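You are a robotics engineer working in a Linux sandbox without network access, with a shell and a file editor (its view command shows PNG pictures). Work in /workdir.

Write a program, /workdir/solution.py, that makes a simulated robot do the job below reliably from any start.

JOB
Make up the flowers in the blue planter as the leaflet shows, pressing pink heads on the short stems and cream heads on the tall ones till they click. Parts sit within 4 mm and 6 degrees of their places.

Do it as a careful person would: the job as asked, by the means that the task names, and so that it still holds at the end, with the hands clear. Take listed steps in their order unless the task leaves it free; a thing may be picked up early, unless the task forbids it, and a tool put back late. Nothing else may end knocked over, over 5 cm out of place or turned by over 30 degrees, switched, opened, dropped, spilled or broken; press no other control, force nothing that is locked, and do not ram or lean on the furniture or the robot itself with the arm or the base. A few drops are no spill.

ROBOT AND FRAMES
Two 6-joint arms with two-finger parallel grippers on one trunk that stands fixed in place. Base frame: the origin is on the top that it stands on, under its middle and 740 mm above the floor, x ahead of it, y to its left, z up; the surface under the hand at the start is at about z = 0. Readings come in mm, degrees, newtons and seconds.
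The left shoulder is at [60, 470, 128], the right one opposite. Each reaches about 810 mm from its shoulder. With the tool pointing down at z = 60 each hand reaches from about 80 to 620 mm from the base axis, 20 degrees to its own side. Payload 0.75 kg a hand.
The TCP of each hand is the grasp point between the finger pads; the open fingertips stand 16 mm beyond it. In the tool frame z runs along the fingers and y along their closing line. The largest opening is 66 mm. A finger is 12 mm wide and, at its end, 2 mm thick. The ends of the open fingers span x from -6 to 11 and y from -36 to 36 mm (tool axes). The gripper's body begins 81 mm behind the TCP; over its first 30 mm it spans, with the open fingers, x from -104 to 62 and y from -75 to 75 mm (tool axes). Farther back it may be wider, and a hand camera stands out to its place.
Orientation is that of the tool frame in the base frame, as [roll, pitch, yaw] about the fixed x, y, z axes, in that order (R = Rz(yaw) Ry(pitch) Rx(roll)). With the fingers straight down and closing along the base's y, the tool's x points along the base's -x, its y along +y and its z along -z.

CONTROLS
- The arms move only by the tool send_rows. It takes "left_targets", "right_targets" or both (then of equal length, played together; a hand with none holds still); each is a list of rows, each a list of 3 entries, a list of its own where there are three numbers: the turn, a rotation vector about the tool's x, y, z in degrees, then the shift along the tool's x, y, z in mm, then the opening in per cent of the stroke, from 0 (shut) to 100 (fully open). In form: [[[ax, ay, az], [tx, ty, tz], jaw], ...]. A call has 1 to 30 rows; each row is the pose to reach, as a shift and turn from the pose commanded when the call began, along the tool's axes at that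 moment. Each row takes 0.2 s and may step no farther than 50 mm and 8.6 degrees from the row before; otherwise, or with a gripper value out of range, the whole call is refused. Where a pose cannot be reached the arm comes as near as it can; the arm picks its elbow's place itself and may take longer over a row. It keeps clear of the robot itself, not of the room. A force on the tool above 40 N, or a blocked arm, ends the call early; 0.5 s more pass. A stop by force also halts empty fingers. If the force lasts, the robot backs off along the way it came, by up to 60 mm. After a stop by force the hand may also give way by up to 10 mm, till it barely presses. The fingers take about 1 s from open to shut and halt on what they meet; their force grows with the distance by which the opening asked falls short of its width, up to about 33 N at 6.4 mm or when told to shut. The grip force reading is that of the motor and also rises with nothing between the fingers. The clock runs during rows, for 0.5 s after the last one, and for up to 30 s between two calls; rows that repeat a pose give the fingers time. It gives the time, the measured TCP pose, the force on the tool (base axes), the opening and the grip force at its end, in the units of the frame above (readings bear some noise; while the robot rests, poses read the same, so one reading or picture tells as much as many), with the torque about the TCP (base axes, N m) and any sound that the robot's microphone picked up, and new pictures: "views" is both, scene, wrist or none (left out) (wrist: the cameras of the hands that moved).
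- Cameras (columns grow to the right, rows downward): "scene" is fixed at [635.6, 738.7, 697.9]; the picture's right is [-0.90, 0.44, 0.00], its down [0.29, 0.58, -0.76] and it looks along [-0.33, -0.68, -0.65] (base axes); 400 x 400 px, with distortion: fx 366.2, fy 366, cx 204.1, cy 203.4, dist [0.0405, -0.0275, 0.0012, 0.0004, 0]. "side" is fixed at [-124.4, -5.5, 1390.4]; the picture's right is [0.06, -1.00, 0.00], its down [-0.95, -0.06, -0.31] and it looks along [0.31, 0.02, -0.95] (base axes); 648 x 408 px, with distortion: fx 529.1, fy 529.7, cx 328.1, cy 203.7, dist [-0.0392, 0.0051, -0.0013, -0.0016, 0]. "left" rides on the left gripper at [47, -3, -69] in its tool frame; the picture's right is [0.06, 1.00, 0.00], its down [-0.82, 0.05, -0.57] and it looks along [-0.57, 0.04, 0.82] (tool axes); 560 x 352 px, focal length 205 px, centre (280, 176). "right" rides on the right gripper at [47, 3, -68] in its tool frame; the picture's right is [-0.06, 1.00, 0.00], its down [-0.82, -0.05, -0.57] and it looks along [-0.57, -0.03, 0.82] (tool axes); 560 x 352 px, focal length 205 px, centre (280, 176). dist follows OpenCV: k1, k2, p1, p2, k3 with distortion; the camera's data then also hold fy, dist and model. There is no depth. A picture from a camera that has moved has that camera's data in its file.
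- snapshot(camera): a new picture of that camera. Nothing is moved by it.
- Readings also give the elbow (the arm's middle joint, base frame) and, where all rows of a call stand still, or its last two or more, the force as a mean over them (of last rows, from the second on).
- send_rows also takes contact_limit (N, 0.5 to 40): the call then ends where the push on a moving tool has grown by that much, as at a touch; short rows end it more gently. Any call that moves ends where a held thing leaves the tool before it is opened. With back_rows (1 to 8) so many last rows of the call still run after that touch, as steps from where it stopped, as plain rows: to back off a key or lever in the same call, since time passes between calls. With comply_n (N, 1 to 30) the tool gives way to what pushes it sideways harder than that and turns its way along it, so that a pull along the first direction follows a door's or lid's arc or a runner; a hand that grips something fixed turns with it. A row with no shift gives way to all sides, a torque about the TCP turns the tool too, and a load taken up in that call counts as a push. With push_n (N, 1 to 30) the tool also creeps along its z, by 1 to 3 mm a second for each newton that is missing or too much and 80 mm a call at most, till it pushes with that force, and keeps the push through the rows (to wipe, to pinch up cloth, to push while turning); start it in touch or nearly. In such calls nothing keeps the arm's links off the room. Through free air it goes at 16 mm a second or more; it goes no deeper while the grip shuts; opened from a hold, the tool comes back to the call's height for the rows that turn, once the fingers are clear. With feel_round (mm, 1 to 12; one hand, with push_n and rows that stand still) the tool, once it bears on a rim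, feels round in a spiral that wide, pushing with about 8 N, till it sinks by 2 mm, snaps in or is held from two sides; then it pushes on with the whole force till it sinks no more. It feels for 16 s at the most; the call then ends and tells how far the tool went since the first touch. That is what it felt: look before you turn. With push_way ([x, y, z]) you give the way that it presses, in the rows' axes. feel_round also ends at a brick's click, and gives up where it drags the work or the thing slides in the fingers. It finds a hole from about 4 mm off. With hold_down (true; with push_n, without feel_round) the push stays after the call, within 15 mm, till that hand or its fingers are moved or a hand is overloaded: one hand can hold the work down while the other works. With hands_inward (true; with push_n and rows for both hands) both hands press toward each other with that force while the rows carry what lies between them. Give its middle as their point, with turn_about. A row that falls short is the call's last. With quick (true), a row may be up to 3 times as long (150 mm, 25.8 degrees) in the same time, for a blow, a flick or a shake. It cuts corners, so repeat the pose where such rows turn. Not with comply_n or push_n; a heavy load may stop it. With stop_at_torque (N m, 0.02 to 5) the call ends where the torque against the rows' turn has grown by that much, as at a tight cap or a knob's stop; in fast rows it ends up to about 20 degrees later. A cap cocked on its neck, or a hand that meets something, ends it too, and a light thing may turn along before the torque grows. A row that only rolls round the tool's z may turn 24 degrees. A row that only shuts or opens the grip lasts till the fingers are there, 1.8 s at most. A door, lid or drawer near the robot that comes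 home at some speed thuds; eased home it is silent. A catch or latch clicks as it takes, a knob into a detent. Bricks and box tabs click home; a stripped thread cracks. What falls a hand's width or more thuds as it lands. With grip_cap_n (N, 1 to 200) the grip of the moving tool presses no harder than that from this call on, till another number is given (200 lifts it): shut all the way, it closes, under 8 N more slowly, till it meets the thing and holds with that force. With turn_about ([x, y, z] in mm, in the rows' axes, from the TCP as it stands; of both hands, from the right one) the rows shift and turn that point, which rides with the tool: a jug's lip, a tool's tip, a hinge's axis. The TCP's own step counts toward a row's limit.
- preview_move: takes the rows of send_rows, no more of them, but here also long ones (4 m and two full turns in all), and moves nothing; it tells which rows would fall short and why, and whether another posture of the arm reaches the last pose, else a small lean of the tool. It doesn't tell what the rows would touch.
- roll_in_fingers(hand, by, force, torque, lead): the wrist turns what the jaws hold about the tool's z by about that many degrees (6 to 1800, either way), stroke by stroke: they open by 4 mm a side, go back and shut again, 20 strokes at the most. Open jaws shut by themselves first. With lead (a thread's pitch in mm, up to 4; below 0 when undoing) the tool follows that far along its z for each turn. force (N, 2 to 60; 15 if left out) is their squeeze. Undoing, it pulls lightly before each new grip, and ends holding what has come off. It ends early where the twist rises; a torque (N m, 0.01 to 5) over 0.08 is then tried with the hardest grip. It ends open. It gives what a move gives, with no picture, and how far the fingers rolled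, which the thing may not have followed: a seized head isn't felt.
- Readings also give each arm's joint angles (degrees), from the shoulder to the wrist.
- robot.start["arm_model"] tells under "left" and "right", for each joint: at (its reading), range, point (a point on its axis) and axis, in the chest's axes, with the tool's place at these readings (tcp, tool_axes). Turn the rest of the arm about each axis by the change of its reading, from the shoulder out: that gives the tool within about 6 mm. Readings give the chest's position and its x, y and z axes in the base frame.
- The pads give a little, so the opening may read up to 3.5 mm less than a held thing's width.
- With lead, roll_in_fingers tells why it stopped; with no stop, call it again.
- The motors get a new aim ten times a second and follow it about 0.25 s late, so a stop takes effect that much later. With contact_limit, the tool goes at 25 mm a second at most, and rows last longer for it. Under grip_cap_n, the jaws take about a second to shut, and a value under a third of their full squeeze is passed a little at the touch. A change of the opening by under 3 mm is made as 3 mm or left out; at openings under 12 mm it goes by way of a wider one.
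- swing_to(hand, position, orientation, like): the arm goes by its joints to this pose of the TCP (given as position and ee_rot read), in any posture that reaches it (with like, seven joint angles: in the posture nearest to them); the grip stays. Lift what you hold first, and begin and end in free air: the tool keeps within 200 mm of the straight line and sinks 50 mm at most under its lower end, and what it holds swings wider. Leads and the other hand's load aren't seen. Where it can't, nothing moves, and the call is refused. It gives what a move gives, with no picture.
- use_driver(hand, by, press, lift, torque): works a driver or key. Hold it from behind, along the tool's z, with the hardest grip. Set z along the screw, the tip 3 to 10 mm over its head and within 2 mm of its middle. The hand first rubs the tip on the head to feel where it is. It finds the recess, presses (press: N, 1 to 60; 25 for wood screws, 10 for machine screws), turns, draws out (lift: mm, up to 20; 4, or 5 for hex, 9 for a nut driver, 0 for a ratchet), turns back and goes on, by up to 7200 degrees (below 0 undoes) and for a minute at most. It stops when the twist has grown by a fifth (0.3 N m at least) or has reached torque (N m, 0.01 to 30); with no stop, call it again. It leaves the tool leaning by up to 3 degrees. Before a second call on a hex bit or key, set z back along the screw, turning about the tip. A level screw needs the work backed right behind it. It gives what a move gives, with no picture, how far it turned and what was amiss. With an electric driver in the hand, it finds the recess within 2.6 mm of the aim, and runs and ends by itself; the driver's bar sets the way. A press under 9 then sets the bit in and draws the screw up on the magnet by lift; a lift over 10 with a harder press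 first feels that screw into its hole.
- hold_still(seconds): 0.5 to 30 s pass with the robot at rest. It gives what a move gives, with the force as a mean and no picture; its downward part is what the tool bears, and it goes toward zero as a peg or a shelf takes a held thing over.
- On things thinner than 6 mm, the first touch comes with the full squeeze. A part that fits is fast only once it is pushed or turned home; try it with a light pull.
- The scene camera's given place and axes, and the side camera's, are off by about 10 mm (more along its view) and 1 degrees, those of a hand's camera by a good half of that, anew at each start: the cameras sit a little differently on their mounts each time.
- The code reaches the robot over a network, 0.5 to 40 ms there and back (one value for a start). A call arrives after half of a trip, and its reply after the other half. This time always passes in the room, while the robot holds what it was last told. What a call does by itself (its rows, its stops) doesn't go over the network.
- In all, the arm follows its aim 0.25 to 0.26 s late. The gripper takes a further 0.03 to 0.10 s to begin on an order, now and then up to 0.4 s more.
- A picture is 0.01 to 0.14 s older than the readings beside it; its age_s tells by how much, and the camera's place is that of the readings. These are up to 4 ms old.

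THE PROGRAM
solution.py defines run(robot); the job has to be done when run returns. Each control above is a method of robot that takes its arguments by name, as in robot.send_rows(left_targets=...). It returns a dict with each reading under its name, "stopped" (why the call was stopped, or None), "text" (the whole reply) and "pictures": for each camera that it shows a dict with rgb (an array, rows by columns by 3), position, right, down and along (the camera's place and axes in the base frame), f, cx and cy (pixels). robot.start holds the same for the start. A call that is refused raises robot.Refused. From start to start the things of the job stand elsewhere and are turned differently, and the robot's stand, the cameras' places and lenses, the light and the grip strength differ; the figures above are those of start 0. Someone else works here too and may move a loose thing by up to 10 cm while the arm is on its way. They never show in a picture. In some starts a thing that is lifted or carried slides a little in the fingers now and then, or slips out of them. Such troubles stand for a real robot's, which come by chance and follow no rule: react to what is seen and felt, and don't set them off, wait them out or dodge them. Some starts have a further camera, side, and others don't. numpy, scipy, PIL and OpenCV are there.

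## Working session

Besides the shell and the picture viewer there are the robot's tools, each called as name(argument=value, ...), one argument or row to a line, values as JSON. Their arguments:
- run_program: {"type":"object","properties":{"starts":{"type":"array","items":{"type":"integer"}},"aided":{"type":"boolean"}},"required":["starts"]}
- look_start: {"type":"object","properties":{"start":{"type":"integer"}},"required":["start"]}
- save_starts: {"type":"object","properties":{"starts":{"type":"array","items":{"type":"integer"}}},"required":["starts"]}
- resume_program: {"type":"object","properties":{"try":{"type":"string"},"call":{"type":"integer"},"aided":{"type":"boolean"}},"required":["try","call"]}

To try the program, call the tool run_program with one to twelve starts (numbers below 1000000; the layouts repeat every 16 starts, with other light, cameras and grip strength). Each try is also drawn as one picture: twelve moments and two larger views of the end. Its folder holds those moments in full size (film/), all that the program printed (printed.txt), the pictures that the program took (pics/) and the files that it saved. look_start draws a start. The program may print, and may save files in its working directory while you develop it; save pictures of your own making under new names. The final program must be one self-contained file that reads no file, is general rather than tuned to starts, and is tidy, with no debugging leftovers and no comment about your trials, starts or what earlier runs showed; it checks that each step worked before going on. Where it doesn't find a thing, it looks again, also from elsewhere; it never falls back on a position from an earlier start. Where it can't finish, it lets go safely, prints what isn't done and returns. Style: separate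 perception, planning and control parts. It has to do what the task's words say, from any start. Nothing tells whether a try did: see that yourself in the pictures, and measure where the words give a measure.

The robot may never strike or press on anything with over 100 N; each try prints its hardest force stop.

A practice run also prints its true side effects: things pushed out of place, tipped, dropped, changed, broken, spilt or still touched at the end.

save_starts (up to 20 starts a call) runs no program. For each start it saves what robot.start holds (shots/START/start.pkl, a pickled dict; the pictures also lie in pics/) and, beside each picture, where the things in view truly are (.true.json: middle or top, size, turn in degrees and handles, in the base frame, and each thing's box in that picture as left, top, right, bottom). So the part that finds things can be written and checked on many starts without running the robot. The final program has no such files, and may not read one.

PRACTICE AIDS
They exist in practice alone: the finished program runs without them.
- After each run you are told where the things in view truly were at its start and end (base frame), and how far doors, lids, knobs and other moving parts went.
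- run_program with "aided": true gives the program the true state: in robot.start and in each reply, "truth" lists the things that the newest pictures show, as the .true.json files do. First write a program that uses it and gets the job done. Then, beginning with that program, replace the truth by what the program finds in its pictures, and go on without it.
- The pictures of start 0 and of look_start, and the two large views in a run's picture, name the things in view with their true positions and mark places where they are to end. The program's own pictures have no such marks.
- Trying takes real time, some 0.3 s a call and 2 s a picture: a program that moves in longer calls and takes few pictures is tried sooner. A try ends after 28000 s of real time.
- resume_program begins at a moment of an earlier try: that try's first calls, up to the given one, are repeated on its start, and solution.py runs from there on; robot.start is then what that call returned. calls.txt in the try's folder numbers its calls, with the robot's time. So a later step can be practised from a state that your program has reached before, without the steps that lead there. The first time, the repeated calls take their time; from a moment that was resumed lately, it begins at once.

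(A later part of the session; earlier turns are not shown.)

```bash
cd /workdir && cat src/a_geom.py src/b_parts.py
```

```text
import itertools

import cv2
import numpy as np
from scipy import ndimage
from scipy.optimize import least_squares
from scipy.spatial.transform import Rotation

# ======================================================================================
# Geometry and kinematics (mm, radians; a pose is a 4 x 4 matrix)
# ======================================================================================

DEG = np.pi / 180
EX, EY, UP = np.eye(3)
SIDE = {'left': 1.0, 'right': -1.0}
OTHER = {'left': 'right', 'right': 'left'}
JOINT_LOW = np.array([-170, -100, 27, -171, -102, -171]) * DEG
JOINT_HIGH = np.array([170, 67, 170, 171, 123, 171]) * DEG
ELBOW_OFFSET, LINK, WRIST_TO_TCP = 60.0, 300.0, 200.0
FULL_OPENING = 66.0


def norm(v):
    return np.linalg.norm(v, axis=-1)


def unit(v):
    v = np.asarray(v, float)
    return v / np.maximum(norm(v), 1e-12)[..., None]


def axis_turn(axis, angle):
    """Rotation matrices about a base axis (0, 1 or 2), for one angle or an array of them."""
    angle = np.asarray(angle, float)
    out = np.zeros(angle.shape + (3, 3))
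    i, j = (axis + 1) % 3, (axis + 2) % 3
    out[..., axis, axis] = 1
    out[..., i, i] = out[..., j, j] = np.cos(angle)
    out[..., j, i] = np.sin(angle)
    out[..., i, j] = -out[..., j, i]
    return out


def turn(rotvec):
    return Rotation.from_rotvec(rotvec).as_matrix()


def turn_vector(matrix):
    return Rotation.from_matrix(matrix).as_rotvec()


def turn_between(a, b):
    """The shortest rotation that takes direction a to direction b."""
    a, b = unit(a), unit(b)
    axis = np.cross(a, b)
    angle = np.arctan2(norm(axis), a @ b)
    return turn(angle * unit(axis if norm(axis) > 1e-9 else np.cross(a, np.eye(3)[np.abs(a).argmin()])))


def pose(position=(0, 0, 0), rotation=np.eye(3)):
    position, rotation = np.asarray(position, float), np.asarray(rotation, float)
    out = np.zeros(np.broadcast_shapes(position.shape[:-1], rotation.shape[:-2]) + (4, 4))
    out[..., :3, :3], out[..., :3, 3], out[..., 3, 3] = rotation, position, 1
    return out


def inverse(t):
    back = np.swapaxes(t[..., :3, :3], -1, -2)
    return pose(-(back @ t[..., :3, 3:])[..., 0], back)


def carry(t, points):
    """Points given in the frame t, as seen from the frame that t is given in."""
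    points = np.asarray(points, float)
    if points.ndim == 1:
        return t[..., :3, :3] @ points + t[..., :3, 3]
    return points @ np.swapaxes(t[..., :3, :3], -1, -2) + t[..., None, :3, 3]


def shifted(t, by):
    out = t.copy()
    out[..., :3, 3] += by
    return out


def pose_gap(a, b):
    return norm(a[:3, 3] - b[:3, 3]), norm(turn_vector(a[:3, :3].T @ b[:3, :3]))


def pose_line(a, b, step, turn_step=6 * DEG):
    """Poses along the straight way from a (left out) to b."""
    far, angle = pose_gap(a, b)
    count = max(1, int(np.ceil(max(far / step, angle / turn_step))))
    share = np.arange(1, count + 1)[:, None] / count
    spin = turn_vector(a[:3, :3].T @ b[:3, :3])
    return pose(a[:3, 3] + share * (b[:3, 3] - a[:3, 3]), a[:3, :3] @ turn(share * spin))


def heading(angle):
    angle = np.asarray(angle, float)
    return np.stack([np.cos(angle), np.sin(angle), 0 * angle], -1)


def bearing(v):
    return np.arctan2(v[..., 1], v[..., 0])


def wrap(angle, period=2 * np.pi):
    return (angle + period / 2) % period - period / 2


def tool_axes(azimuth, tilt, roll=0.0):
    """Fingers leaning by tilt from straight down toward azimuth; at roll 0 the camera is under them."""
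    return axis_turn(2, azimuth) @ axis_turn(1, np.pi - np.asarray(tilt)) @ axis_turn(2, roll)


def upright_frame(position, axis):
    return pose(position, turn_between(UP, axis))


def segment_distance(points, a, b):
    along = b - a
    share = np.clip((points - a) @ along / max(along @ along, 1e-9), 0, 1)
    return norm(points - a - share[..., None] * along)


def shoulder(hand):
    return np.array([60.0, 470.0 * SIDE[hand], 128.0])


def arm_frames(hand, q):
    """The frames of the upper arm (at the shoulder), the forearm (at the elbow), the wrist and the tool."""
    q = np.asarray(q, float)
    upper = axis_turn(2, q[..., 0]) @ axis_turn(1, q[..., 1])
    fore = upper @ axis_turn(1, q[..., 2])
    rolled = fore @ axis_turn(2, q[..., 3])
    tool = rolled @ axis_turn(1, q[..., 4]) @ axis_turn(2, q[..., 5])
    elbow = shoulder(hand) + upper @ np.array([ELBOW_OFFSET, 0, LINK])
    wrist = elbow + LINK * fore[..., 2]
    return (pose(shoulder(hand), upper), pose(elbow, fore), pose(wrist, rolled),
            pose(wrist + WRIST_TO_TCP * tool[..., 2], tool))


def forward(hand, q):
    return arm_frames(hand, q)[3]


def joints_for(hand, t, flip=False):
    """Joint angles for tool poses, with the wrist bent either way; the arm is stretched toward what is too far."""
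    to_wrist = t[..., :3, 3] - WRIST_TO_TCP * t[..., :3, 2] - shoulder(hand)
    far, upper, skew = norm(to_wrist), np.hypot(ELBOW_OFFSET, LINK), np.arctan2(ELBOW_OFFSET, LINK)
    bend = np.arccos(np.clip((far ** 2 - upper ** 2 - LINK ** 2) / (2 * upper * LINK), -1, 1))
    lean = (np.arctan2(norm(to_wrist[..., :2]), to_wrist[..., 2])
            - np.arctan2(LINK * np.sin(bend), upper + LINK * np.cos(bend)))
    azimuth = bearing(to_wrist)
    rest = np.swapaxes(axis_turn(2, azimuth) @ axis_turn(1, lean + bend), -1, -2) @ t[..., :3, :3]
    sign = np.where(flip, -1.0, 1.0)
    return np.stack([azimuth, lean - skew, bend + skew,
                     np.arctan2(sign * rest[..., 1, 2], sign * rest[..., 0, 2]),
                     sign * np.arccos(np.clip(rest[..., 2, 2], -1, 1)),
                     np.arctan2(sign * rest[..., 2, 1], -sign * rest[..., 2, 0])], -1)


def read_pose(reply, hand):
    return pose(reply[hand + '_position'], Rotation.from_euler('xyz', reply[hand + '_ee_rot'], True).as_matrix())


def read_joints(reply, hand):
    """The joint angles; they are worked out from the pose where possible, as that is read more finely."""
    mirror = -SIDE[hand]
    coarse = np.array(reply[hand + '_joint angles'])[[0, 1, 3, 4, 5, 6]] * DEG * [mirror, 1, 1, mirror, 1, mirror]
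    fine = joints_for(hand, read_pose(reply, hand), coarse[4] < 0)
    return fine if np.abs(fine - coarse).max() < 2 * DEG else coarse


# Cross-sections of a finger: z, lowest x, highest x, and its two faces' distances from the pad.
FINGER = np.array([[13.5, -3, 9, 0, 3], [9, -4, 9, 0, 4], [4, -5, 10, 0, 5.5], [-2, -7, 11, 0, 8],
                   [-9, -10, 12, 0, 11], [-17, -13, 14, 1, 15], [-27, -17, 17, 1, 20],
                   [-39, -21, 22, 2, 25], [-53, -27, 28, 3, 30], [-67, -24, 24, 3, 32]])
# Balls (x, y, z, radius) that cover the gripper's body, the forearm and the upper arm.
PALM = np.array([[x, y, -90, 19] for x in (-6, 7) for y in range(-60, 61, 20)]
                + [[-24, 0, -98, 21], [32, 0, -90, 14], [50, 0, -84, 15], [-92, 3, -120, 34], [-55, 0, -122, 25],
                   [-22, 0, -122, 24], [0, 0, -130, 24], [0, 0, -162, 31], [0, 0, -200, 44]], float)
FOREARM = np.array([[0, 0, z, 40] for z in range(0, 280, 38)], float)
UPPER_ARM = np.array([[0, 0, z, 42] for z in range(60, 301, 40)] + [[45, 0, 300, 48]], float)


def finger_balls(opening):
    balls = []
    for z, low, high, inner, outer in FINGER:
        radius = (outer - inner) / 2
        for x in np.linspace(low + radius, high - radius, 3 if z > -20 else 2 + (z < -45)):
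            balls += [[x, side * (opening / 2 + inner + radius), z, radius * 1.12] for side in (-1, 1)]
    return np.array(balls)


class ArmModel:
    """An arm as it truly is: it differs from its readings by joint zeros, its camera's seat and its footing."""

    SPREAD = np.r_[np.array([1.2, 0.4, 0.5, 3.2, 1.8, 3.0]) * DEG,
                   [5.0] * 3, [0.7 * DEG] * 3, [2.0] * 3, [0.3 * DEG] * 2]

    def __init__(self, hand, start):
        picture = start['pictures'][hand]
        camera = pose(picture['position'], np.array([picture['right'], picture['down'], picture['along']]).T)
        self.hand, self.given_mount = hand, inverse(read_pose(start, hand)) @ camera
        self.table_colour = np.ones(3)
        self.set_errors(0 * self.SPREAD)

    def set_errors(self, errors):
        self.zeros, lean = errors[:6], turn(np.r_[errors[15:], 0])
        self.footing = pose(errors[12:15] + shoulder(self.hand) - lean @ shoulder(self.hand), lean)
        self.mount = pose(self.given_mount[:3, 3] + errors[6:9], turn(errors[9:12]) @ self.given_mount[:3, :3])

    def tool(self, q):
        return self.footing @ forward(self.hand, q + self.zeros)

    def joints(self, t, flip):
        """The readings at which the tool has these poses; NaN where out of reach."""
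        q = wrap(joints_for(self.hand, inverse(self.footing) @ t, flip) - self.zeros)
        return np.where(np.all((q > JOINT_LOW) & (q < JOINT_HIGH), -1)[..., None], q, np.nan)

    def balls(self, q, opening, load=np.zeros((0, 4))):
        """Centres and radii of balls that cover the arm: fingers first, the load (tool frame) last."""
        upper, fore, _, tool = arm_frames(self.hand, q + self.zeros)
        groups = ((tool, finger_balls(opening)), (tool, PALM), (fore, FOREARM), (upper, UPPER_ARM), (tool, load))
        return (np.concatenate([carry(self.footing @ frame, balls[:, :3]) for frame, balls in groups], -2),
                np.concatenate([balls[:, 3] for _, balls in groups]))
from a_geom import *
# ======================================================================================
# The parts. Each one's frame has its origin at the foot and its z toward the top.
# ======================================================================================

PLANTER_SIZE = np.array([272.0, 74.0, 44.0])
BLOCK_SIZE = np.array([256.0, 58.0, 50.0])
PLANTER_FLOOR = 8.0
FRONT_HOLES = np.array([[x, -16.0, 0] for x in range(-105, 106, 35)])
BACK_HOLES = np.array([[x, 16.0, 0] for x in range(-105, 106, 70)])
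HOLES = np.vstack([FRONT_HOLES, BACK_HOLES])
LENGTH = {'planter': 44.0, 'block': 50.0, 'sprig': 122.0, 'short stem': 134.0, 'tall stem': 181.0,
          'pink head': 40.0, 'cream head': 40.0}
STEM_RADIUS, PEG_LENGTH, BARE_STALK = 3.5, 10.0, 66.0
BOWL_HEIGHT, BOWL_RADIUS = 26.0, 21.0


class Piece:
    """A convex piece of a part. Its colour names what sets its outline off; a mark is seen only from above."""

    def __init__(self, corners, colour, mark=False):
        self.corners, self.colour, self.mark = np.array(corners, float), colour, mark


def lathe(profile, colour, mark=False, at=(0, 0, 0)):
    """A round piece, from (height, radius) pairs."""
    ring = heading(np.arange(20) * np.pi / 10)
    return Piece(np.vstack([at + z * UP + radius * ring for z, radius in profile]), colour, mark)


def slab(size, profile, rounding, colour):
    """A box with round upright edges, from (height, inset) pairs."""
    arcs = [(np.sign(heading(start + 45 * DEG)), heading(start + np.linspace(0, 90, 4) * DEG))
            for start in np.arange(4) * 90 * DEG]
    return Piece(np.vstack([corner * (size / 2 - rounding) + (rounding - inset) * arc + z * UP
                            for z, inset in profile for corner, arc in arcs]), colour)


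def stem_shape(length):
    return [lathe([(0, 2.8), (1.5, STEM_RADIUS), (length - PEG_LENGTH, STEM_RADIUS)], 'green'),
            lathe([(length - PEG_LENGTH, 2.2), (length - 1, 2.2), (length, 1.5)], 'green')]


def head_shape(colour):
    return [lathe([(0, 7), (11, 7)], 'green'), lathe([(37.5, 3.3)], 'yellow', True),
            lathe([(12, 12), (16, 17.2), (21, 20.4), (BOWL_HEIGHT, BOWL_RADIUS), (33, 18.5), (38, 12)], colour)]


SHAPES = {
    'planter': [slab(PLANTER_SIZE, [(0, 2), (2, 0), (39.5, 0), (41.5, 2)], 8, 'blue')],
    'block': [slab(BLOCK_SIZE, [(0, 0), (49, 0), (50, 1)], 1.5, 'oak')]
    + [lathe([(BLOCK_SIZE[2], 3.3)], 'dark', True, hole) for hole in HOLES],
    'sprig': [lathe([(0, 2.8), (1.5, STEM_RADIUS), (BARE_STALK + 10, STEM_RADIUS)], 'green'),
              lathe([(BARE_STALK, 4), (88, 21), (108, 21), (122, 8)], None)],
    'short stem': stem_shape(LENGTH['short stem']),
    'tall stem': stem_shape(LENGTH['tall stem']),
    'pink head': head_shape('pink'),
    'cream head': head_shape('cream'),
}


class Thing:
    """A part, and where it is believed to be."""

    def __init__(self, kind, frame):
        self.kind, self.frame = kind, frame

    @property
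    def axis(self):
        return self.frame[:3, 2]

    def at(self, height):
        """The point on its axis so far from its foot."""
        return self.frame[:3, 3] + height * self.axis

    @property
    def middle(self):
        return self.at(LENGTH[self.kind] / 2)

    @property
    def corners(self):
        return carry(self.frame, np.vstack([piece.corners for piece in SHAPES[self.kind]]))
```

```bash
cd /workdir && cat src/c_calib.py src/d_fit.py
```

```text
from b_parts import *
# ======================================================================================
# Perception: cameras and their calibration
# ======================================================================================


class View:
    """A picture of a hand camera with the readings that go with it."""

    def __init__(self, models, hand, reply):
        picture = reply['pictures'][hand]
        self.models, self.model, self.hand, self.opening = models, models[hand], hand, reply[hand + '_width']
        self.joints = {name: read_joints(reply, name) for name in SIDE}
        self.rgb = np.ascontiguousarray(picture['rgb'])
        self.focal = float(picture['f'])
        self.centre = np.array([picture['cx'], picture['cy']], float) - 0.5
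        self.height, self.width = self.rgb.shape[:2]
        self.cache = {}
        self.update()

    def update(self):
        self.tool = self.model.tool(self.joints[self.hand])
        self.camera = self.tool @ self.model.mount

    @property
    def eye(self):
        return self.camera[:3, 3]

    def project(self, points):
        """Pixels and depths of points in the base frame."""
        local = (np.asarray(points, float) - self.eye) @ self.camera[:3, :3]
        depth = local[..., 2]
        return self.centre + self.focal * local[..., :2] / np.maximum(depth, 1e-3)[..., None], depth

    def local_rays(self, pixels):
        flat = (np.asarray(pixels, float) - self.centre) / self.focal
        return np.concatenate([flat, np.ones_like(flat[..., :1])], -1)

    def rays(self, pixels):
        return unit(self.local_rays(pixels) @ self.camera[:3, :3].T)

    def on_level(self, pixels, z):
        """Where the pixels' rays meet the level z; far away if they point upward."""
        rays = self.rays(pixels)
        return self.eye + rays * ((z - self.eye[2]) / np.minimum(rays[..., 2], -1e-3))[..., None]


def meet(eyes, rays):
    """The point nearest to several rays."""
    across = np.eye(3) - rays[..., :, None] * rays[..., None, :]
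    return np.linalg.solve(across.sum(-3) + 1e-9 * np.eye(3), (across @ eyes[..., None]).sum(-3))[..., 0]


def features(view):
    if 'features' not in view.cache:
        grey = cv2.cvtColor(view.rgb, cv2.COLOR_RGB2GRAY)
        sift = cv2.SIFT_create(nfeatures=900, contrastThreshold=0.012, enable_precise_upscale=True)
        points, words = sift.detectAndCompute(grey, None)
        if words is None:
            points, words = [], np.zeros((0, 128), np.float32)
        pixels = np.array([p.pt for p in points]).reshape(-1, 2)
        view.cache['features'] = pixels, np.sqrt(words / np.maximum(words.sum(1, keepdims=True), 1))
    return view.cache['features']


def match(a, b):
    """Index pairs of features that are each other's clear best match."""
    (pixels_a, words_a), (pixels_b, words_b) = features(a), features(b)
    if min(len(words_a), len(words_b)) < 3:
        return np.zeros((0, 2), int)
    alike = words_a @ words_b.T
    best = alike.argmax(1)
    apart = 1 - np.partition(alike, -2, axis=1)[:, -2:]
    good = (apart[:, 1] < 0.62 * apart[:, 0]) & (alike.argmax(0)[best] == np.arange(len(best)))
    on_fingers = (a.hand == b.hand) & (norm(pixels_a - pixels_b[best]) < 6)
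    return np.c_[np.arange(len(best)), best][good & ~on_fingers]


class Calibration:
    """Fits both arms' errors so that features seen in several pictures agree on where they are."""

    def __init__(self, models, views):
        self.models, self.views = models, views
        self.spread = np.tile(ArmModel.SPREAD, len(models))
        counts = [len(features(v)[0]) for v in views]
        first = np.r_[0, np.cumsum(counts)]
        self.owner = np.repeat(np.arange(len(views)), counts)
        self.local = np.vstack([v.local_rays(features(v)[0]) for v in views])
        self.pairs = np.vstack([match(views[i], views[j]) + first[[i, j]]
                                for i, j in itertools.combinations(range(len(views)), 2)])
        self.points, self.miss = np.zeros((0, 3)), np.inf

    def cameras(self, x):
        for model, errors in zip(self.models, np.split(x * self.spread, len(self.models))):
            model.set_errors(errors)
        for view in self.views:
            view.update()
        return np.array([v.camera for v in self.views])

    def nudged_cameras(self, x):
        nudged = [self.cameras(x + step) for step in 1e-3 * np.eye(len(x))]
        return nudged, self.cameras(x)

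    def pair_misses(self, cameras):
        """How many pixels each matched pair lies off its epipolar plane."""
        rays = unit(np.einsum('nij,nj->ni', cameras[self.owner, :3, :3], self.local))
        a, b = self.pairs.T
        base = unit(cameras[self.owner[a], :3, 3] - cameras[self.owner[b], :3, 3])
        plane_a, plane_b = np.cross(base, rays[a]), np.cross(base, rays[b])
        return self.views[0].focal * (plane_a * rays[b]).sum(1) / np.hypot(norm(plane_a), norm(plane_b) + 0.02)

    def fit_pairs(self):
        x = np.zeros(len(self.spread))
        for scale in (10, 8, 5, 3, 2, 1.2, 0.8, 0.6):
            nudged, cameras = self.nudged_cameras(x)
            miss = self.pair_misses(cameras)
            slope = np.stack([(self.pair_misses(c) - miss) / 1e-3 for c in nudged], 1)
            weight = 1 / (1 + (miss / scale) ** 2) ** 2 / (2 * scale) ** 2
            x -= np.linalg.solve(slope.T @ (slope * weight[:, None]) + np.eye(len(x)), slope.T @ (weight * miss) + x)
        return x, np.abs(self.pair_misses(self.cameras(x))) < 1.0

    def tracks(self, good, cameras):
        """Chains the good pairs into tracks; gives their features, each one's track, and the points."""
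        links = self.pairs[good]
        label = np.arange(len(self.owner))
        for _ in range(8):
            low = label[links].min(1)
            np.minimum.at(label, links[:, 0], low)
            np.minimum.at(label, links[:, 1], low)
        seen, track, points = [], [], []
        for name in np.flatnonzero(np.bincount(label) >= 3):
            members = np.flatnonzero(label == name)
            at = cameras[self.owner[members]]
            rays = unit(np.einsum('nij,nj->ni', at[:, :3, :3], self.local[members]))
            point = meet(at[:, :3, 3], rays)
            toward = point - at[:, :3, 3]
            near = (norm(unit(toward) - rays) < 0.012) & (norm(toward) > 60) & (norm(toward) < 1200)
            if near.sum() >= 3 and (rays[near] @ rays[near].T).min() < np.cos(10 * DEG):
                seen += list(members[near])
                track += [len(points)] * near.sum()
                points.append(point)
        return np.array(seen, int), np.array(track, int), np.array(points)

    def fit(self):
        """Runs the fit; true if enough features agree."""
        x, good = self.fit_pairs()
        seen, track, points = self.tracks(good, self.cameras(x))
        if len(points) < 60:
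            return False

        def misses(cameras, places):
            at = cameras[self.owner[seen]]
            local = np.einsum('nji,nj->ni', at[:, :3, :3], places[track] - at[:, :3, 3])
            return self.views[0].focal * (local[:, :2] / local[:, 2:] - self.local[seen, :2])

        for _ in range(5):
            nudged, cameras = self.nudged_cameras(x)
            miss = misses(cameras, points)
            weight = (1 / np.sqrt(1 + (norm(miss) / 0.5) ** 2) / 0.8)[:, None, None]
            by_x = weight * np.stack([(misses(c, points) - miss) / 1e-3 for c in nudged], -1)
            by_point = weight * np.stack([(misses(cameras, points + 0.01 * e) - miss) / 0.01 for e in np.eye(3)], -1)
            pulled = weight * miss[..., None]
            own = np.zeros((len(points), 3, 4 + len(x)))
            np.add.at(own, track, np.swapaxes(by_point, 1, 2) @ np.concatenate([by_point, pulled, by_x], -1))
            solved = np.linalg.solve(own[..., :3] + 1e-6 * np.eye(3), own[..., 3:])
            flat = by_x.reshape(-1, len(x))
            taken = np.einsum('nki,nkj->ij', own[..., 4:], solved)
            step = -np.linalg.solve(flat.T @ flat - taken[:, 1:] + np.eye(len(x)),
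                                    flat.T @ pulled.ravel() - taken[:, 0] + x)
            x += step
            points -= solved[..., 0] + solved[..., 1:] @ step
        miss = norm(misses(self.cameras(x), points))
        self.points = points[np.bincount(track, miss) / np.bincount(track) < 0.7]
        self.miss = float(np.median(miss))
        return self.miss < 1.0
from c_calib import *
# ======================================================================================
# Perception: colours, and fitting a part's outline to pictures
# ======================================================================================


def ramp(value, low, high):
    return np.clip((value - low) / (high - low), 0, 1)


def sample(image, pixels):
    """The image's values at a table of pixels; zero outside it."""
    return cv2.remap(image, pixels.astype(np.float32), None, cv2.INTER_LINEAR)


def clear_mask(view):
    """One where the camera sees past its own fingers, else zero."""
    if 'clear' not in view.cache:
        mask = np.ones((view.height, view.width), np.uint8)
        for side in (-1, 1):
            cuts = [[[x, side * (view.opening / 2 + y), z] for x in (low, high) for y in (inner, outer)]
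                    for z, low, high, inner, outer in np.vstack([[16.5, -3, 9, 0, 2], FINGER])]
            pixels = view.project(carry(view.tool, cuts))[0].astype(np.int32)
            for pair in zip(pixels, pixels[1:]):
                cv2.fillConvexPoly(mask, cv2.convexHull(np.vstack(pair)), 0)
        view.cache['clear'] = cv2.erode(mask, np.ones((3, 3), np.uint8), borderValue=0).astype(np.float32)
    return view.cache['clear']


def measure_table_colour(views):
    """The median colour of the work area, which is mostly bare table, in one camera's pictures."""
    spots = np.stack(np.meshgrid(np.arange(0, 520, 13), np.arange(-520, 520, 13), 0), -1)[:, :, 0]
    seen = []
    for view in views:
        pixels = view.project(spots)[0]
        seen.append(sample(view.rgb, pixels)[sample(clear_mask(view), pixels) == 1])
    return np.maximum(np.median(np.vstack(seen), 0), 1)


def tints(view):
    """Brightness, greenness and coolness of each pixel, all relative to the table."""
    if 'tints' not in view.cache:
        smooth = cv2.GaussianBlur(view.rgb.astype(np.float32), (0, 0), 0.6)
        red, green, blue = cv2.split(np.log(smooth / view.model.table_colour.astype(np.float32) + 0.06))
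        view.cache['tints'] = green, 1.45 * green - red - 0.45 * blue, blue - 0.55 * green - 0.45 * red
    return view.cache['tints']


def standing_out(light):
    """How much brighter or darker each pixel is than its wider surroundings."""
    small = np.clip(128 + 64 * light[::4, ::4], 0, 255).astype(np.uint8)
    return light - (cv2.resize(cv2.medianBlur(small, 25), light.shape[::-1]) - np.float32(128)) / 64


COLOURS = {
    'green': lambda light, green, cool: np.clip(green / 0.4, -0.1, 1.3),
    'stalk': lambda light, green, cool: ramp(green, 0.08, 0.2) * ramp(green - 0.8 * cool, 0.14, 0.28),
    'leaf': lambda light, green, cool: ramp(green, 0.07, 0.14) * ramp(0.8 * cool - green, -0.4, -0.22),
    'yellow': lambda light, green, cool: ramp(green, 0.08, 0.2) * np.minimum(np.exp(light), 1.3),
    'pink': lambda light, green, cool: ramp(-green, 0.08, 0.4),
    'cream': lambda light, green, cool: ramp(np.abs(standing_out(light) + 0.05), 0.12, 0.3) * ramp(green, -0.3, -0.15),
    'blue': lambda light, green, cool: ramp(cool, 0.2, 0.4) * ramp(light, -1.6, -1.2),
    'oak': lambda light, green, cool: ramp(-cool, 0.04, 0.16) * ramp(-np.abs(green), -0.2, -0.1),
    'dark': lambda light, green, cool: ramp(cv2.dilate(light, np.ones((9, 9))) - light, 0.15, 1.0),
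}


def colour_map(view, colour):
    if colour not in view.cache:
        view.cache[colour] = COLOURS[colour](*tints(view))
    return view.cache[colour]


def outline(view, frame, shape, above=-np.inf, spacing=2.0):
    """For each coloured piece: points of its visible outline, their pixels and outward normals."""
    hulls = []
    for piece in shape:
        corners = carry(frame, piece.corners)
        pixels, depth = view.project(corners)
        facing = unit(view.eye - corners.mean(0)) @ frame[:3, 2]
        if depth.min() > 15 and (facing > 0.35 or not piece.mark):
            order = cv2.convexHull(pixels.astype(np.float32), returnPoints=False)[:, 0]
            sides = pixels[np.roll(order, -1)] - pixels[order]
            hulls.append((piece, corners[order], pixels[order], depth[order], sides,
                          unit(sides)[:, ::-1] * [1, -1], norm(corners.mean(0) - view.eye)))
    for piece, corners, pixels, depth, sides, normals, distance in hulls:
        if piece.colour is None:
            continue
        reached = np.r_[0, np.cumsum(norm(sides))]
        at = np.linspace(0, reached[-1], int(np.clip(reached[-1] / spacing, 8, 160)), endpoint=False) + 1e-3
        k = np.searchsorted(reached[1:-1], at)
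        share = ((at - reached[k]) / norm(sides)[k])[:, None]
        spots, after = pixels[k] + share * sides[k], (k + 1) % len(pixels)
        share = share / (share + (1 - share) * (depth[after] / depth[k])[:, None])
        points = corners[k] + share * (corners[after] - corners[k])
        shown = (sample(clear_mask(view), spots[None])[0] == 1) & (points[:, 2] > above)
        for other, _, its_pixels, _, _, its_normals, its_distance in hulls:
            hides = other.colour in (piece.colour, None) or its_distance < distance or other.colour == 'green'
            if hides and other is not piece and not other.mark and not piece.mark:
                shown &= ((spots[:, None] - its_pixels) * its_normals).sum(2).max(1) > 1
        if shown.any():
            yield piece, points[shown], spots[shown], normals[k][shown]


def find_edges(view, colour, pixels, normals, reach):
    """How far along each normal the colour ends, and how clearly (0 to 1)."""
    steps = np.arange(-np.ceil(reach) - 2, np.ceil(reach) + 2.1, 0.5)
    line = pixels[:, None] + steps[:, None] * normals[:, None]
    amount, clear = sample(colour_map(view, colour), line), sample(clear_mask(view), line)
    drop = np.clip(amount[:, :-6] - amount[:, 6:], 0, 1) * (clear[:, :-6] * clear[:, 6:] == 1)
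    rgb = sample(view.rgb, line).astype(float)
    change, steps = norm(rgb[:, 4:-2] - rgb[:, 2:-4]), steps[3:-3]
    best = (drop * np.sqrt(change) / (1 + (steps / reach) ** 2)).argmax(1)
    near = (np.abs(steps - steps[best, None]) < 1.1) * (change ** 3 + 1e-6)
    return near @ steps / near.sum(1), ramp(drop[np.arange(len(best)), best], 0.15, 0.5)


class Fit:
    """A part's frame, fitted so that its outline lies on the edges in the pictures.

    spread tells how far it may shift (mm) and turn (degrees) about the pivot, along the given axes.
    With a carrier (a function of the view) the frame is one relative to what that gives.
    Only what lies above the given level counts.
    """

    def __init__(self, shape, frame, views, spread, pivot=(0, 0, 0), axes=np.eye(3), carrier=None, above=-np.inf):
        self.shape, self.views, self.carrier = shape, views, carrier or (lambda view: np.eye(4))
        self.first, self.axes, self.pivot, self.above = frame, axes, carry(frame, pivot), above
        self.spread = np.array(spread, float) * [1, 1, 1, DEG, DEG, DEG]
        self.frame, self.moved = frame, np.zeros(6)
        self.agreement, self.count, self.doubt = 0.0, 0, np.diag(self.spread ** 2)

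    def run(self, reach=6.0):
        """Edges are first sought within reach (mm), then ever nearer."""
        while True:
            self.step(reach)
            if reach < 0.8:
                return self
            reach *= 0.55

    def step(self, reach):
        rows, misses, weights, hits = [], [], [], []
        for view in self.views:
            base = self.carrier(view)
            axes, pivot = base[:3, :3] @ self.axes, carry(base, self.pivot + self.axes @ self.moved[:3])
            for piece, points, pixels, normals in outline(view, base @ self.frame, self.shape, self.above):
                depth = view.project(points)[1]
                span = np.clip(reach * view.focal / depth.mean(), 1.5, 30)
                miss, clearness = find_edges(view, piece.colour, pixels, normals, span)
                away = -(normals * (pixels - view.centre)).sum(1)
                slope = np.c_[view.focal * normals, away] / depth[:, None] @ view.camera[:3, :3].T
                rows.append(np.c_[slope @ axes, np.cross(points - pivot, slope) @ axes] * self.spread)
                misses.append(miss)
                weights.append(clearness / (1 + (1.6 * miss / span) ** 2) ** 2 / (0.7 * span) ** 2)
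                hits.append(clearness * (np.abs(miss) < 1.5))
        if not rows:
            return
        rows, misses, weights, hits = map(np.concatenate, (rows, misses, weights, hits))
        firmness = rows.T @ (rows * weights[:, None]) + np.eye(6)
        self.moved += self.spread * np.linalg.solve(firmness, rows.T @ (weights * misses) - self.moved / self.spread)
        spin = turn(self.axes @ self.moved[3:])
        self.frame = pose(self.pivot + self.axes @ self.moved[:3] - spin @ self.pivot, spin) @ self.first
        self.agreement, self.count = hits.mean(), hits.sum()
        self.doubt = np.linalg.inv(firmness) * np.outer(self.spread, self.spread)
```

```bash
cd /workdir && cat src/e_find.py src/h_arm.py
```

```text
from d_fit import *
# ======================================================================================
# Perception: finding the parts
# ======================================================================================

LEAST_AGREEMENT = 0.35


def sphere_directions(count):
    z = 1 - (np.arange(count) + 0.5) * 2 / count
    return heading(np.arange(count) * 2.39996) * np.sqrt(1 - z ** 2)[:, None] + z[:, None] * UP


def lattice(low, high, step):
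    return np.stack(np.meshgrid(*[np.arange(a, b + 1e-6, step) for a, b in zip(low, high)], indexing='ij'), -1)


def open_mask(view):
    """One where neither the fingers nor an arm are in the camera's way, else zero."""
    mask = clear_mask(view).astype(np.uint8)
    for hand, model in view.models.items():
        centres, radii = model.balls(view.joints[hand], 40)
        first = -len(FOREARM) - len(UPPER_ARM) if hand == view.hand else 0
        for pixel, depth, radius in zip(*view.project(centres[first:]), radii[first:]):
            if depth > radius and np.abs(pixel).max() < 2000:
                size = 1.1 * radius * view.focal / depth * np.sqrt(norm(view.local_rays(pixel)))
                cv2.circle(mask, pixel.astype(int), int(size + 2), 0, -1)
    return mask


class Evidence:
    """Tells for points in space by how many pictures a colour is borne out there, less those that deny it."""

    NEUTRAL, SCALE = 70, 200.0

    def __init__(self, views):
        self.views, self.maps = views, {}
        for view in views:
            mask = open_mask(view)
            for colour in ('stalk', 'leaf', 'pink', 'cream', 'oak', 'blue'):
                amount = (self.SCALE * COLOURS[colour](*tints(view))).astype(np.uint8)
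                self.maps.setdefault(colour, []).append(np.where(mask, amount, np.uint8(self.NEUTRAL)))
            view.cache.pop('tints')

    def support(self, colour, points, slack=0, shown=None):
        """slack widens the colour by so many pixels; shown(eye) tells which points a camera can see."""
        flat = np.zeros(((points.size // 1500 + 1) * 500, 3), np.float32)
        flat[:points.size // 3] = points.reshape(-1, 3)
        total = np.zeros(points.shape[:-1], np.float32)
        for view, image in zip(self.views, self.maps[colour]):
            if slack:
                image = cv2.dilate(image, np.ones((2 * slack + 1, 2 * slack + 1), np.uint8))
            x, y, depth = cv2.split(cv2.transform(flat.reshape(-1, 500, 3), inverse(view.camera)[:3]))
            scale = np.float32(view.focal) / np.maximum(depth, np.float32(1e-3))
            amount = cv2.remap(image, x * scale + np.float32(view.centre[0]), y * scale + np.float32(view.centre[1]),
                               cv2.INTER_LINEAR, borderValue=self.NEUTRAL)
            vote = (amount - np.float32(self.NEUTRAL)) * np.minimum(scale * 2.3, 1) ** 2 * (depth > 40)
            total += vote.ravel()[:total.size].reshape(total.shape) * (1 if shown is None else shown(view.eye))
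        return total / self.SCALE

    def peaks(self, colour, low, high, least):
        """Points of a 3 mm lattice with at least this support."""
        coarse = lattice(low, high, 9.0).reshape(-1, 3)
        coarse = coarse[self.support(colour, coarse, 4) > least]
        fine = (coarse[:, None] + lattice([-3] * 3, [3] * 3, 3.0).reshape(-1, 3)).reshape(-1, 3)
        return fine[self.support(colour, fine) > least]

    def explain(self, thing):
        """Makes the pixels that a known thing covers count neither for nor against anything else."""
        for k, view in enumerate(self.views):
            for piece in SHAPES[thing.kind]:
                pixels, depth = view.project(carry(thing.frame, piece.corners))
                if depth.min() > 20:
                    hull = cv2.convexHull(pixels.astype(np.float32)).round().astype(np.int32)
                    for images in self.maps.values():
                        cv2.fillConvexPoly(images[k], hull, self.NEUTRAL)
                        cv2.polylines(images[k], [hull], True, self.NEUTRAL, 4)


def fit_thing(thing, views, reach, slack=1.0):
    """Fits a loose thing to the views that see it best; slack scales how far it may be off."""
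    def closeness(view):
        pixel, depth = view.project(thing.middle)
        return (depth > 30) * sample(clear_mask(view), pixel[None, None])[0, 0] / norm(view.eye - thing.middle)

    spread = {'planter': [4, 4, 1, 0.2, 0.2, 2], 'block': [4, 4, 2, 1, 1, 2]}.get(thing.kind, [3, 3, 3, 4, 4, 0.1])
    above = -np.inf
    if thing.kind == 'planter':
        above = thing.at(35)[2]
    elif 'stem' in thing.kind and thing.axis[2] > 0.95:
        above = thing.at(55)[2]
    best = sorted(views, key=closeness, reverse=True)[:10]
    return Fit(SHAPES[thing.kind], thing.frame, best, slack * np.array(spread),
               (0, 0, LENGTH[thing.kind] / 2), thing.frame[:3, :3], above=above).run(reach)


def best_fit(kind, frames, views, reach, slack):
    fit = max((fit_thing(Thing(kind, frame), views, reach, slack) for frame in frames), key=lambda f: f.agreement)
    return Thing(kind, fit.frame), fit.agreement


def find_box(evidence, kind, low, high):
    """The planter or the block, as the patch of its colour and size; None if there is none."""
    colour, size, level = ('blue', PLANTER_SIZE, 36) if kind == 'planter' else ('oak', BLOCK_SIZE, 46)
    spots = lattice([*low[:2], level], [*high[:2], level], 4.0)[:, :, 0]
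    support = np.clip(evidence.support(colour, spots), -2, 2)
    found = []
    for angle in np.arange(0, 180, 4) * DEG:
        local = np.abs(lattice([-160, -160, 0], [160, 160, 0], 4.0)[:, :, 0] @ axis_turn(2, angle))
        outside = (local - size / 2)[..., :2].max(2)
        kernel = (outside < 0) - 0.6 * ((outside > 8) & (outside < 24))
        score = cv2.filter2D(support, -1, kernel / (outside < 0).sum(), borderType=cv2.BORDER_CONSTANT)
        found.append((score.max(), angle, spots.reshape(-1, 3)[score.argmax()] * [1, 1, 0]))
    score, angle, centre = max(found, key=lambda entry: entry[0])
    if score < 0.7:
        return None
    frames = [pose(centre + shift * heading(angle), axis_turn(2, angle + flip))
              for shift in (0, -14, 14, -28, 28) for flip in (0, np.pi)[:1 + (kind == 'block')]]
    thing, agreement = best_fit(kind, frames, evidence.views, 10, 1.5)
    return thing if agreement > 0.25 else None


def trace_line(evidence, point):
    """The green line through a point: a point on it, its direction, and its two ends from there."""
    ways = sphere_directions(700)
    way = ways[evidence.support('stalk', point + ways[:, None] * np.arange(-6, 43, 4)[:, None]).sum(1).argmax()]
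    along = np.arange(-201, 202, 3.0)
    for _ in range(3):
        across = lattice([-4, -4, 0], [4, 4, 0], 2.0).reshape(-1, 3) @ turn_between(UP, way).T
        spots = point + along[:, None, None] * way + across
        support = evidence.support('stalk', spots)
        summed = np.cumsum(support.max(1) - 0.3 * support[len(along) // 2].max())
        first, last = summed[:len(along) // 2].argmin() + 1, len(along) // 2 + summed[len(along) // 2:].argmax()
        spots, weight = spots[first:last + 1].reshape(-1, 3), np.maximum(support[first:last + 1].ravel(), 1e-3) ** 2
        ends = point + along[[first, last], None] * way
        if along[last] - along[first] < 30:
            break
        middle = np.average(spots, 0, weight)
        way = np.linalg.eigh(np.cov(spots.T, aweights=weight))[1][:, 2]
        point = middle + (point - middle) @ way * way
    return point, way, np.sort((ends - point) @ way)


def name_rod(evidence, point, way, ends):
    """What a green line is: a sprig, a stem or (None) neither."""
    if ends[1] - ends[0] < 40:
        return None, 0
    along = np.arange(-250, 251, 2.0)
    ring = 9 * heading(np.arange(6) * np.pi / 3) @ turn_between(UP, way).T
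    line = point + along[:, None] * way
    stalk, leaves = evidence.support('stalk', line), np.median(evidence.support('leaf', line[:, None] + ring), 1)
    sprigs = []
    for sign in (1, -1):
        for foot in along[np.abs(along - ends[int(sign < 0)]) < 40]:
            height = sign * (along - foot)
            leafy = leaves[(height > 80) & (height < 110)].mean()
            bare = stalk[(height > 0) & (height < BARE_STALK)].mean() - 0.3 * stalk[np.abs(height + 7) < 7].mean()
            sprigs.append((leafy + bare, leafy, upright_frame(point + foot * way, sign * way)))
    _, leafy, frame = max(sprigs, key=lambda entry: entry[0])
    if leafy > 0.3:
        return best_fit('sprig', [frame], evidence.views, 3, 1)
    bottom, top = sorted(point + ends[:, None] * way, key=lambda end: end[2])
    way, length = unit(top - bottom), ends[1] - ends[0]
    between = (LENGTH['short stem'] + LENGTH['tall stem']) / 2
    if way[2] > 0.95 and top[2] > 120:
        kind = 'short stem' if top[2] - 7 < between else 'tall stem'
        return best_fit(kind, [upright_frame(top - LENGTH[kind] * way, way)], evidence.views, 4, 1)
    if length > 100:
        kind = 'short stem' if length < between else 'tall stem'
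        frames = [upright_frame((top + bottom - sign * LENGTH[kind] * way) / 2, sign * way) for sign in (1, -1)]
        return best_fit(kind, frames, evidence.views, 4, 1)
    return None, 0


def name_head(evidence, point, heights):
    """The head that has the point on its axis at one of these heights; None if there is no bowl."""
    axes = np.vstack([UP, -UP, sphere_directions(150)])
    axes, feet = np.vstack([axes] * len(heights)), np.vstack([point - height * axes for height in heights])
    possible = (feet + 25 * axes)[:, 2] > 10
    if not possible.any():
        return None, 0
    axes, feet = axes[possible], feet[possible]
    centres = feet + 25 * axes
    green = (evidence.support('stalk', feet + 37 * axes, 1, lambda eye: (unit(eye - centres) * axes).sum(1) > 0.45)
             + evidence.support('stalk', feet + 5 * axes, 0, lambda eye: (unit(eye - centres) * axes).sum(1) < 0.35))
    rings = np.array([15 * heading(np.arange(8) * np.pi / 4) @ turn_between(UP, axis).T for axis in axes])
    pink, cream = (evidence.support(colour, centres[:, None] + rings).mean(1) for colour in ('pink', 'cream'))
    kind, bowl = ('pink head', pink) if pink.max() > 0.5 * max(cream.max(), 1) else ('cream head', cream)
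    score, frames = np.where(bowl > 0, green + bowl, -np.inf), []
    while len(frames) < 4 and score.max() > 0:
        best = score.argmax()
        frames.append(upright_frame(feet[best], axes[best]))
        score[(axes @ axes[best] > 0.9) & (norm(feet - feet[best]) < 20)] = -np.inf
    return best_fit(kind, frames, evidence.views, 4, 1.5) if frames else (None, 0)


def find_small_parts(evidence, low, high, allowed):
    """Sprigs, stems and heads in a box of space, the clearest first; allowed(points) rules places out."""
    things = []
    for colour, size, heights in (('stalk', 8, (36, 7)), ('pink', 25, (25,))):
        spots = evidence.peaks(colour, low, high, 0.9)
        spots = spots[allowed(spots) & ((colour == 'stalk') | (spots[:, 2] < 90))]
        for _ in range(40):
            support = evidence.support(colour, spots)
            spots, support = spots[support > 0.9], support[support > 0.9]
            if not len(spots):
                break
            spot, thing, agreement = spots[support.argmax()], None, 0
            if colour == 'stalk':
                thing, agreement = name_rod(evidence, *trace_line(evidence, spot))
            if agreement < LEAST_AGREEMENT and spot[2] < 110:
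                near = norm(spots - spot) < size
                thing, agreement = name_head(evidence, np.average(spots[near], 0, support[near] ** 4), heights)
            print('   ', colour, spot, round(float(support.max()), 1), thing and thing.kind, round(float(agreement), 2)) if DEBUG else None
            if agreement >= LEAST_AGREEMENT:
                things.append(thing)
                evidence.explain(thing)
            spots = spots[norm(spots - spot) > 1.7 * size]
    return things
DEBUG = False
from e_find import *
# ======================================================================================
# Control: one arm
# ======================================================================================

ROW_SHIFT, ROW_TURN, ROWS_PER_CALL = 47.0, 8.3 * DEG, 30


def dead_band(hand, q):
    """The middle and the half width of the lead that each joint's aim needs before the joint moves."""
    _, _, wrist, tool = arm_frames(hand, q)
    reach = (0.6 * wrist[:3, 3] + 0.4 * tool[:3, 3] - shoulder(hand)) @ heading(q[0])
    return (np.array([0, -0.1 - 0.003 * reach, -0.2, 0, -0.05, 0]) * DEG,
            np.array([0.1, 0.1 + 0.0019 * abs(reach), 0.35, 0.2, 0.25, 0.2]) * DEG)


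def row_cost(a, b):
    far, angle = pose_gap(a, b)
    return max(far / ROW_SHIFT, angle / ROW_TURN)


class Arm:
    """Moves an arm along paths given in joint readings, leading its soft joints by what they lag."""

    def __init__(self, link, model):
        self.link, self.model, self.hand = link, model, model.hand
        self.jaw = 100.0 if self.opening > 60 else 0.0
        self.aim, self.trust_lead = None, False

    @property
    def q(self):
        return read_joints(self.link.reply, self.hand)

    @property
    def tool(self):
        return self.model.tool(self.q)

    @property
    def opening(self):
        return self.link.reply[self.hand + '_width']

    def take_up_aim(self):
        """Commands the pose at which the arm rests, so that the command is known again."""
        self.aim, self.trust_lead = self.q + dead_band(self.hand, self.q)[0], False
        target = forward(self.hand, self.aim)
        self.link.call('swing_to', hand=self.hand, position=target[:3, 3].tolist(),
                       orientation=Rotation.from_matrix(target[:3, :3]).as_euler('xyz', True).tolist())

    def aims_for(self, path):
        last = self.q
        middle, half = dead_band(self.hand, last)
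        lead = self.aim - last - middle
        side = np.clip(lead / half, -1, 1)
        extra, aims = (lead - side * half) * self.trust_lead, []
        for q in path:
            side = np.clip(side + (q - last) / (0.05 * DEG), -1, 1)
            extra = extra * np.exp(-np.abs(q - last).max() / (60 * DEG))
            middle, half = dead_band(self.hand, q)
            aims.append(q + middle + side * half + extra)
            last = q
        return aims

    def send(self, aims, **options):
        """Sends joint aims as rows; false if the robot cut them short."""
        steps = []
        for before, after in zip([self.aim] + aims, aims):
            count = max(1, int(np.ceil(row_cost(forward(self.hand, before), forward(self.hand, after)))))
            steps += list(np.linspace(before, after, count + 1)[1:])
        for first in range(0, len(steps), ROWS_PER_CALL):
            part = np.array(steps[first:first + ROWS_PER_CALL])
            rows = [[(turn_vector(row[:3, :3]) / DEG).tolist(), row[:3, 3].tolist(), self.jaw]
                    for row in inverse(forward(self.hand, self.aim)) @ forward(self.hand, part)]
            reply = self.link.call('send_rows', **{self.hand + '_targets': rows}, **options)
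            self.aim = part[-1]
            if reply['stopped'] or any('out of reach' in key for key in reply):
                self.aim = None
                return False
        return True

    def follow(self, path, **options):
        """One row for each of the path's postures."""
        if self.aim is None:
            self.take_up_aim()
        done = self.send(self.aims_for(path), **options)
        self.trust_lead = True
        return done

    def travel(self, corners, pace=0.85):
        """Goes through the postures on straight joint lines, easing in and out."""
        corners = [self.q] + list(corners)
        fine = np.vstack([corners[0]] + [np.linspace(a, b, 25)[1:] for a, b in zip(corners, corners[1:])])
        tools = forward(self.hand, fine)
        costs = [max(row_cost(tools[i], tools[i + 1]), np.abs(fine[i + 1] - fine[i]).max() / (10 * DEG))
                 for i in range(len(fine) - 1)]
        reached = np.r_[0, np.cumsum(costs)]
        count = int(np.ceil(reached[-1] / pace)) + 2
        speed = np.minimum(1, 0.35 * np.minimum(np.arange(1, count + 1), np.arange(count, 0, -1)))
        at = np.cumsum(speed) / speed.sum() * reached[-1]
        return self.follow(np.stack([np.interp(at, reached, joint) for joint in fine.T], 1))

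    def go_straight(self, target, step=12.0, **options):
        """Moves the tool on a straight line by step mm a row; false if that can't be done."""
        path = self.model.joints(pose_line(self.tool, target, step), self.q[4] < 0)
        if not np.all(np.abs(np.diff(np.vstack([self.q, path]), axis=0)) < 30 * DEG):
            return False
        return self.follow(path, **options)

    def grip(self, opening):
        """Sets the fingers to an opening in mm; 0 shuts them with full force."""
        if self.aim is None:
            self.take_up_aim()
        self.jaw = float(np.clip(100 * opening / FULL_OPENING, 0, 100))
        self.send([self.aim] * 3)

    def push_down(self, force, rows=3, **options):
        """Lets the tool creep downward until it presses with the force; gives the robot's reply."""
        if self.aim is None:
            self.take_up_aim()
        way = forward(self.hand, self.aim)[:3, :3].T @ -UP
        self.send([self.aim] * rows, push_n=force, push_way=way.tolist(), **options)
        self.aim = None
        return self.link.reply

    def look(self):
        return View(self.model, self.link.picture(self.hand))


class Link:
    """The robot, with its latest readings."""

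    def __init__(self, robot):
        self.robot, self.reply = robot, robot.start

    def call(self, name, **arguments):
        self.reply = getattr(self.robot, name)(**arguments)
        return self.reply

    def picture(self, camera):
        self.reply = {**self.reply, **self.robot.snapshot(camera=camera)}
        return self.reply
```

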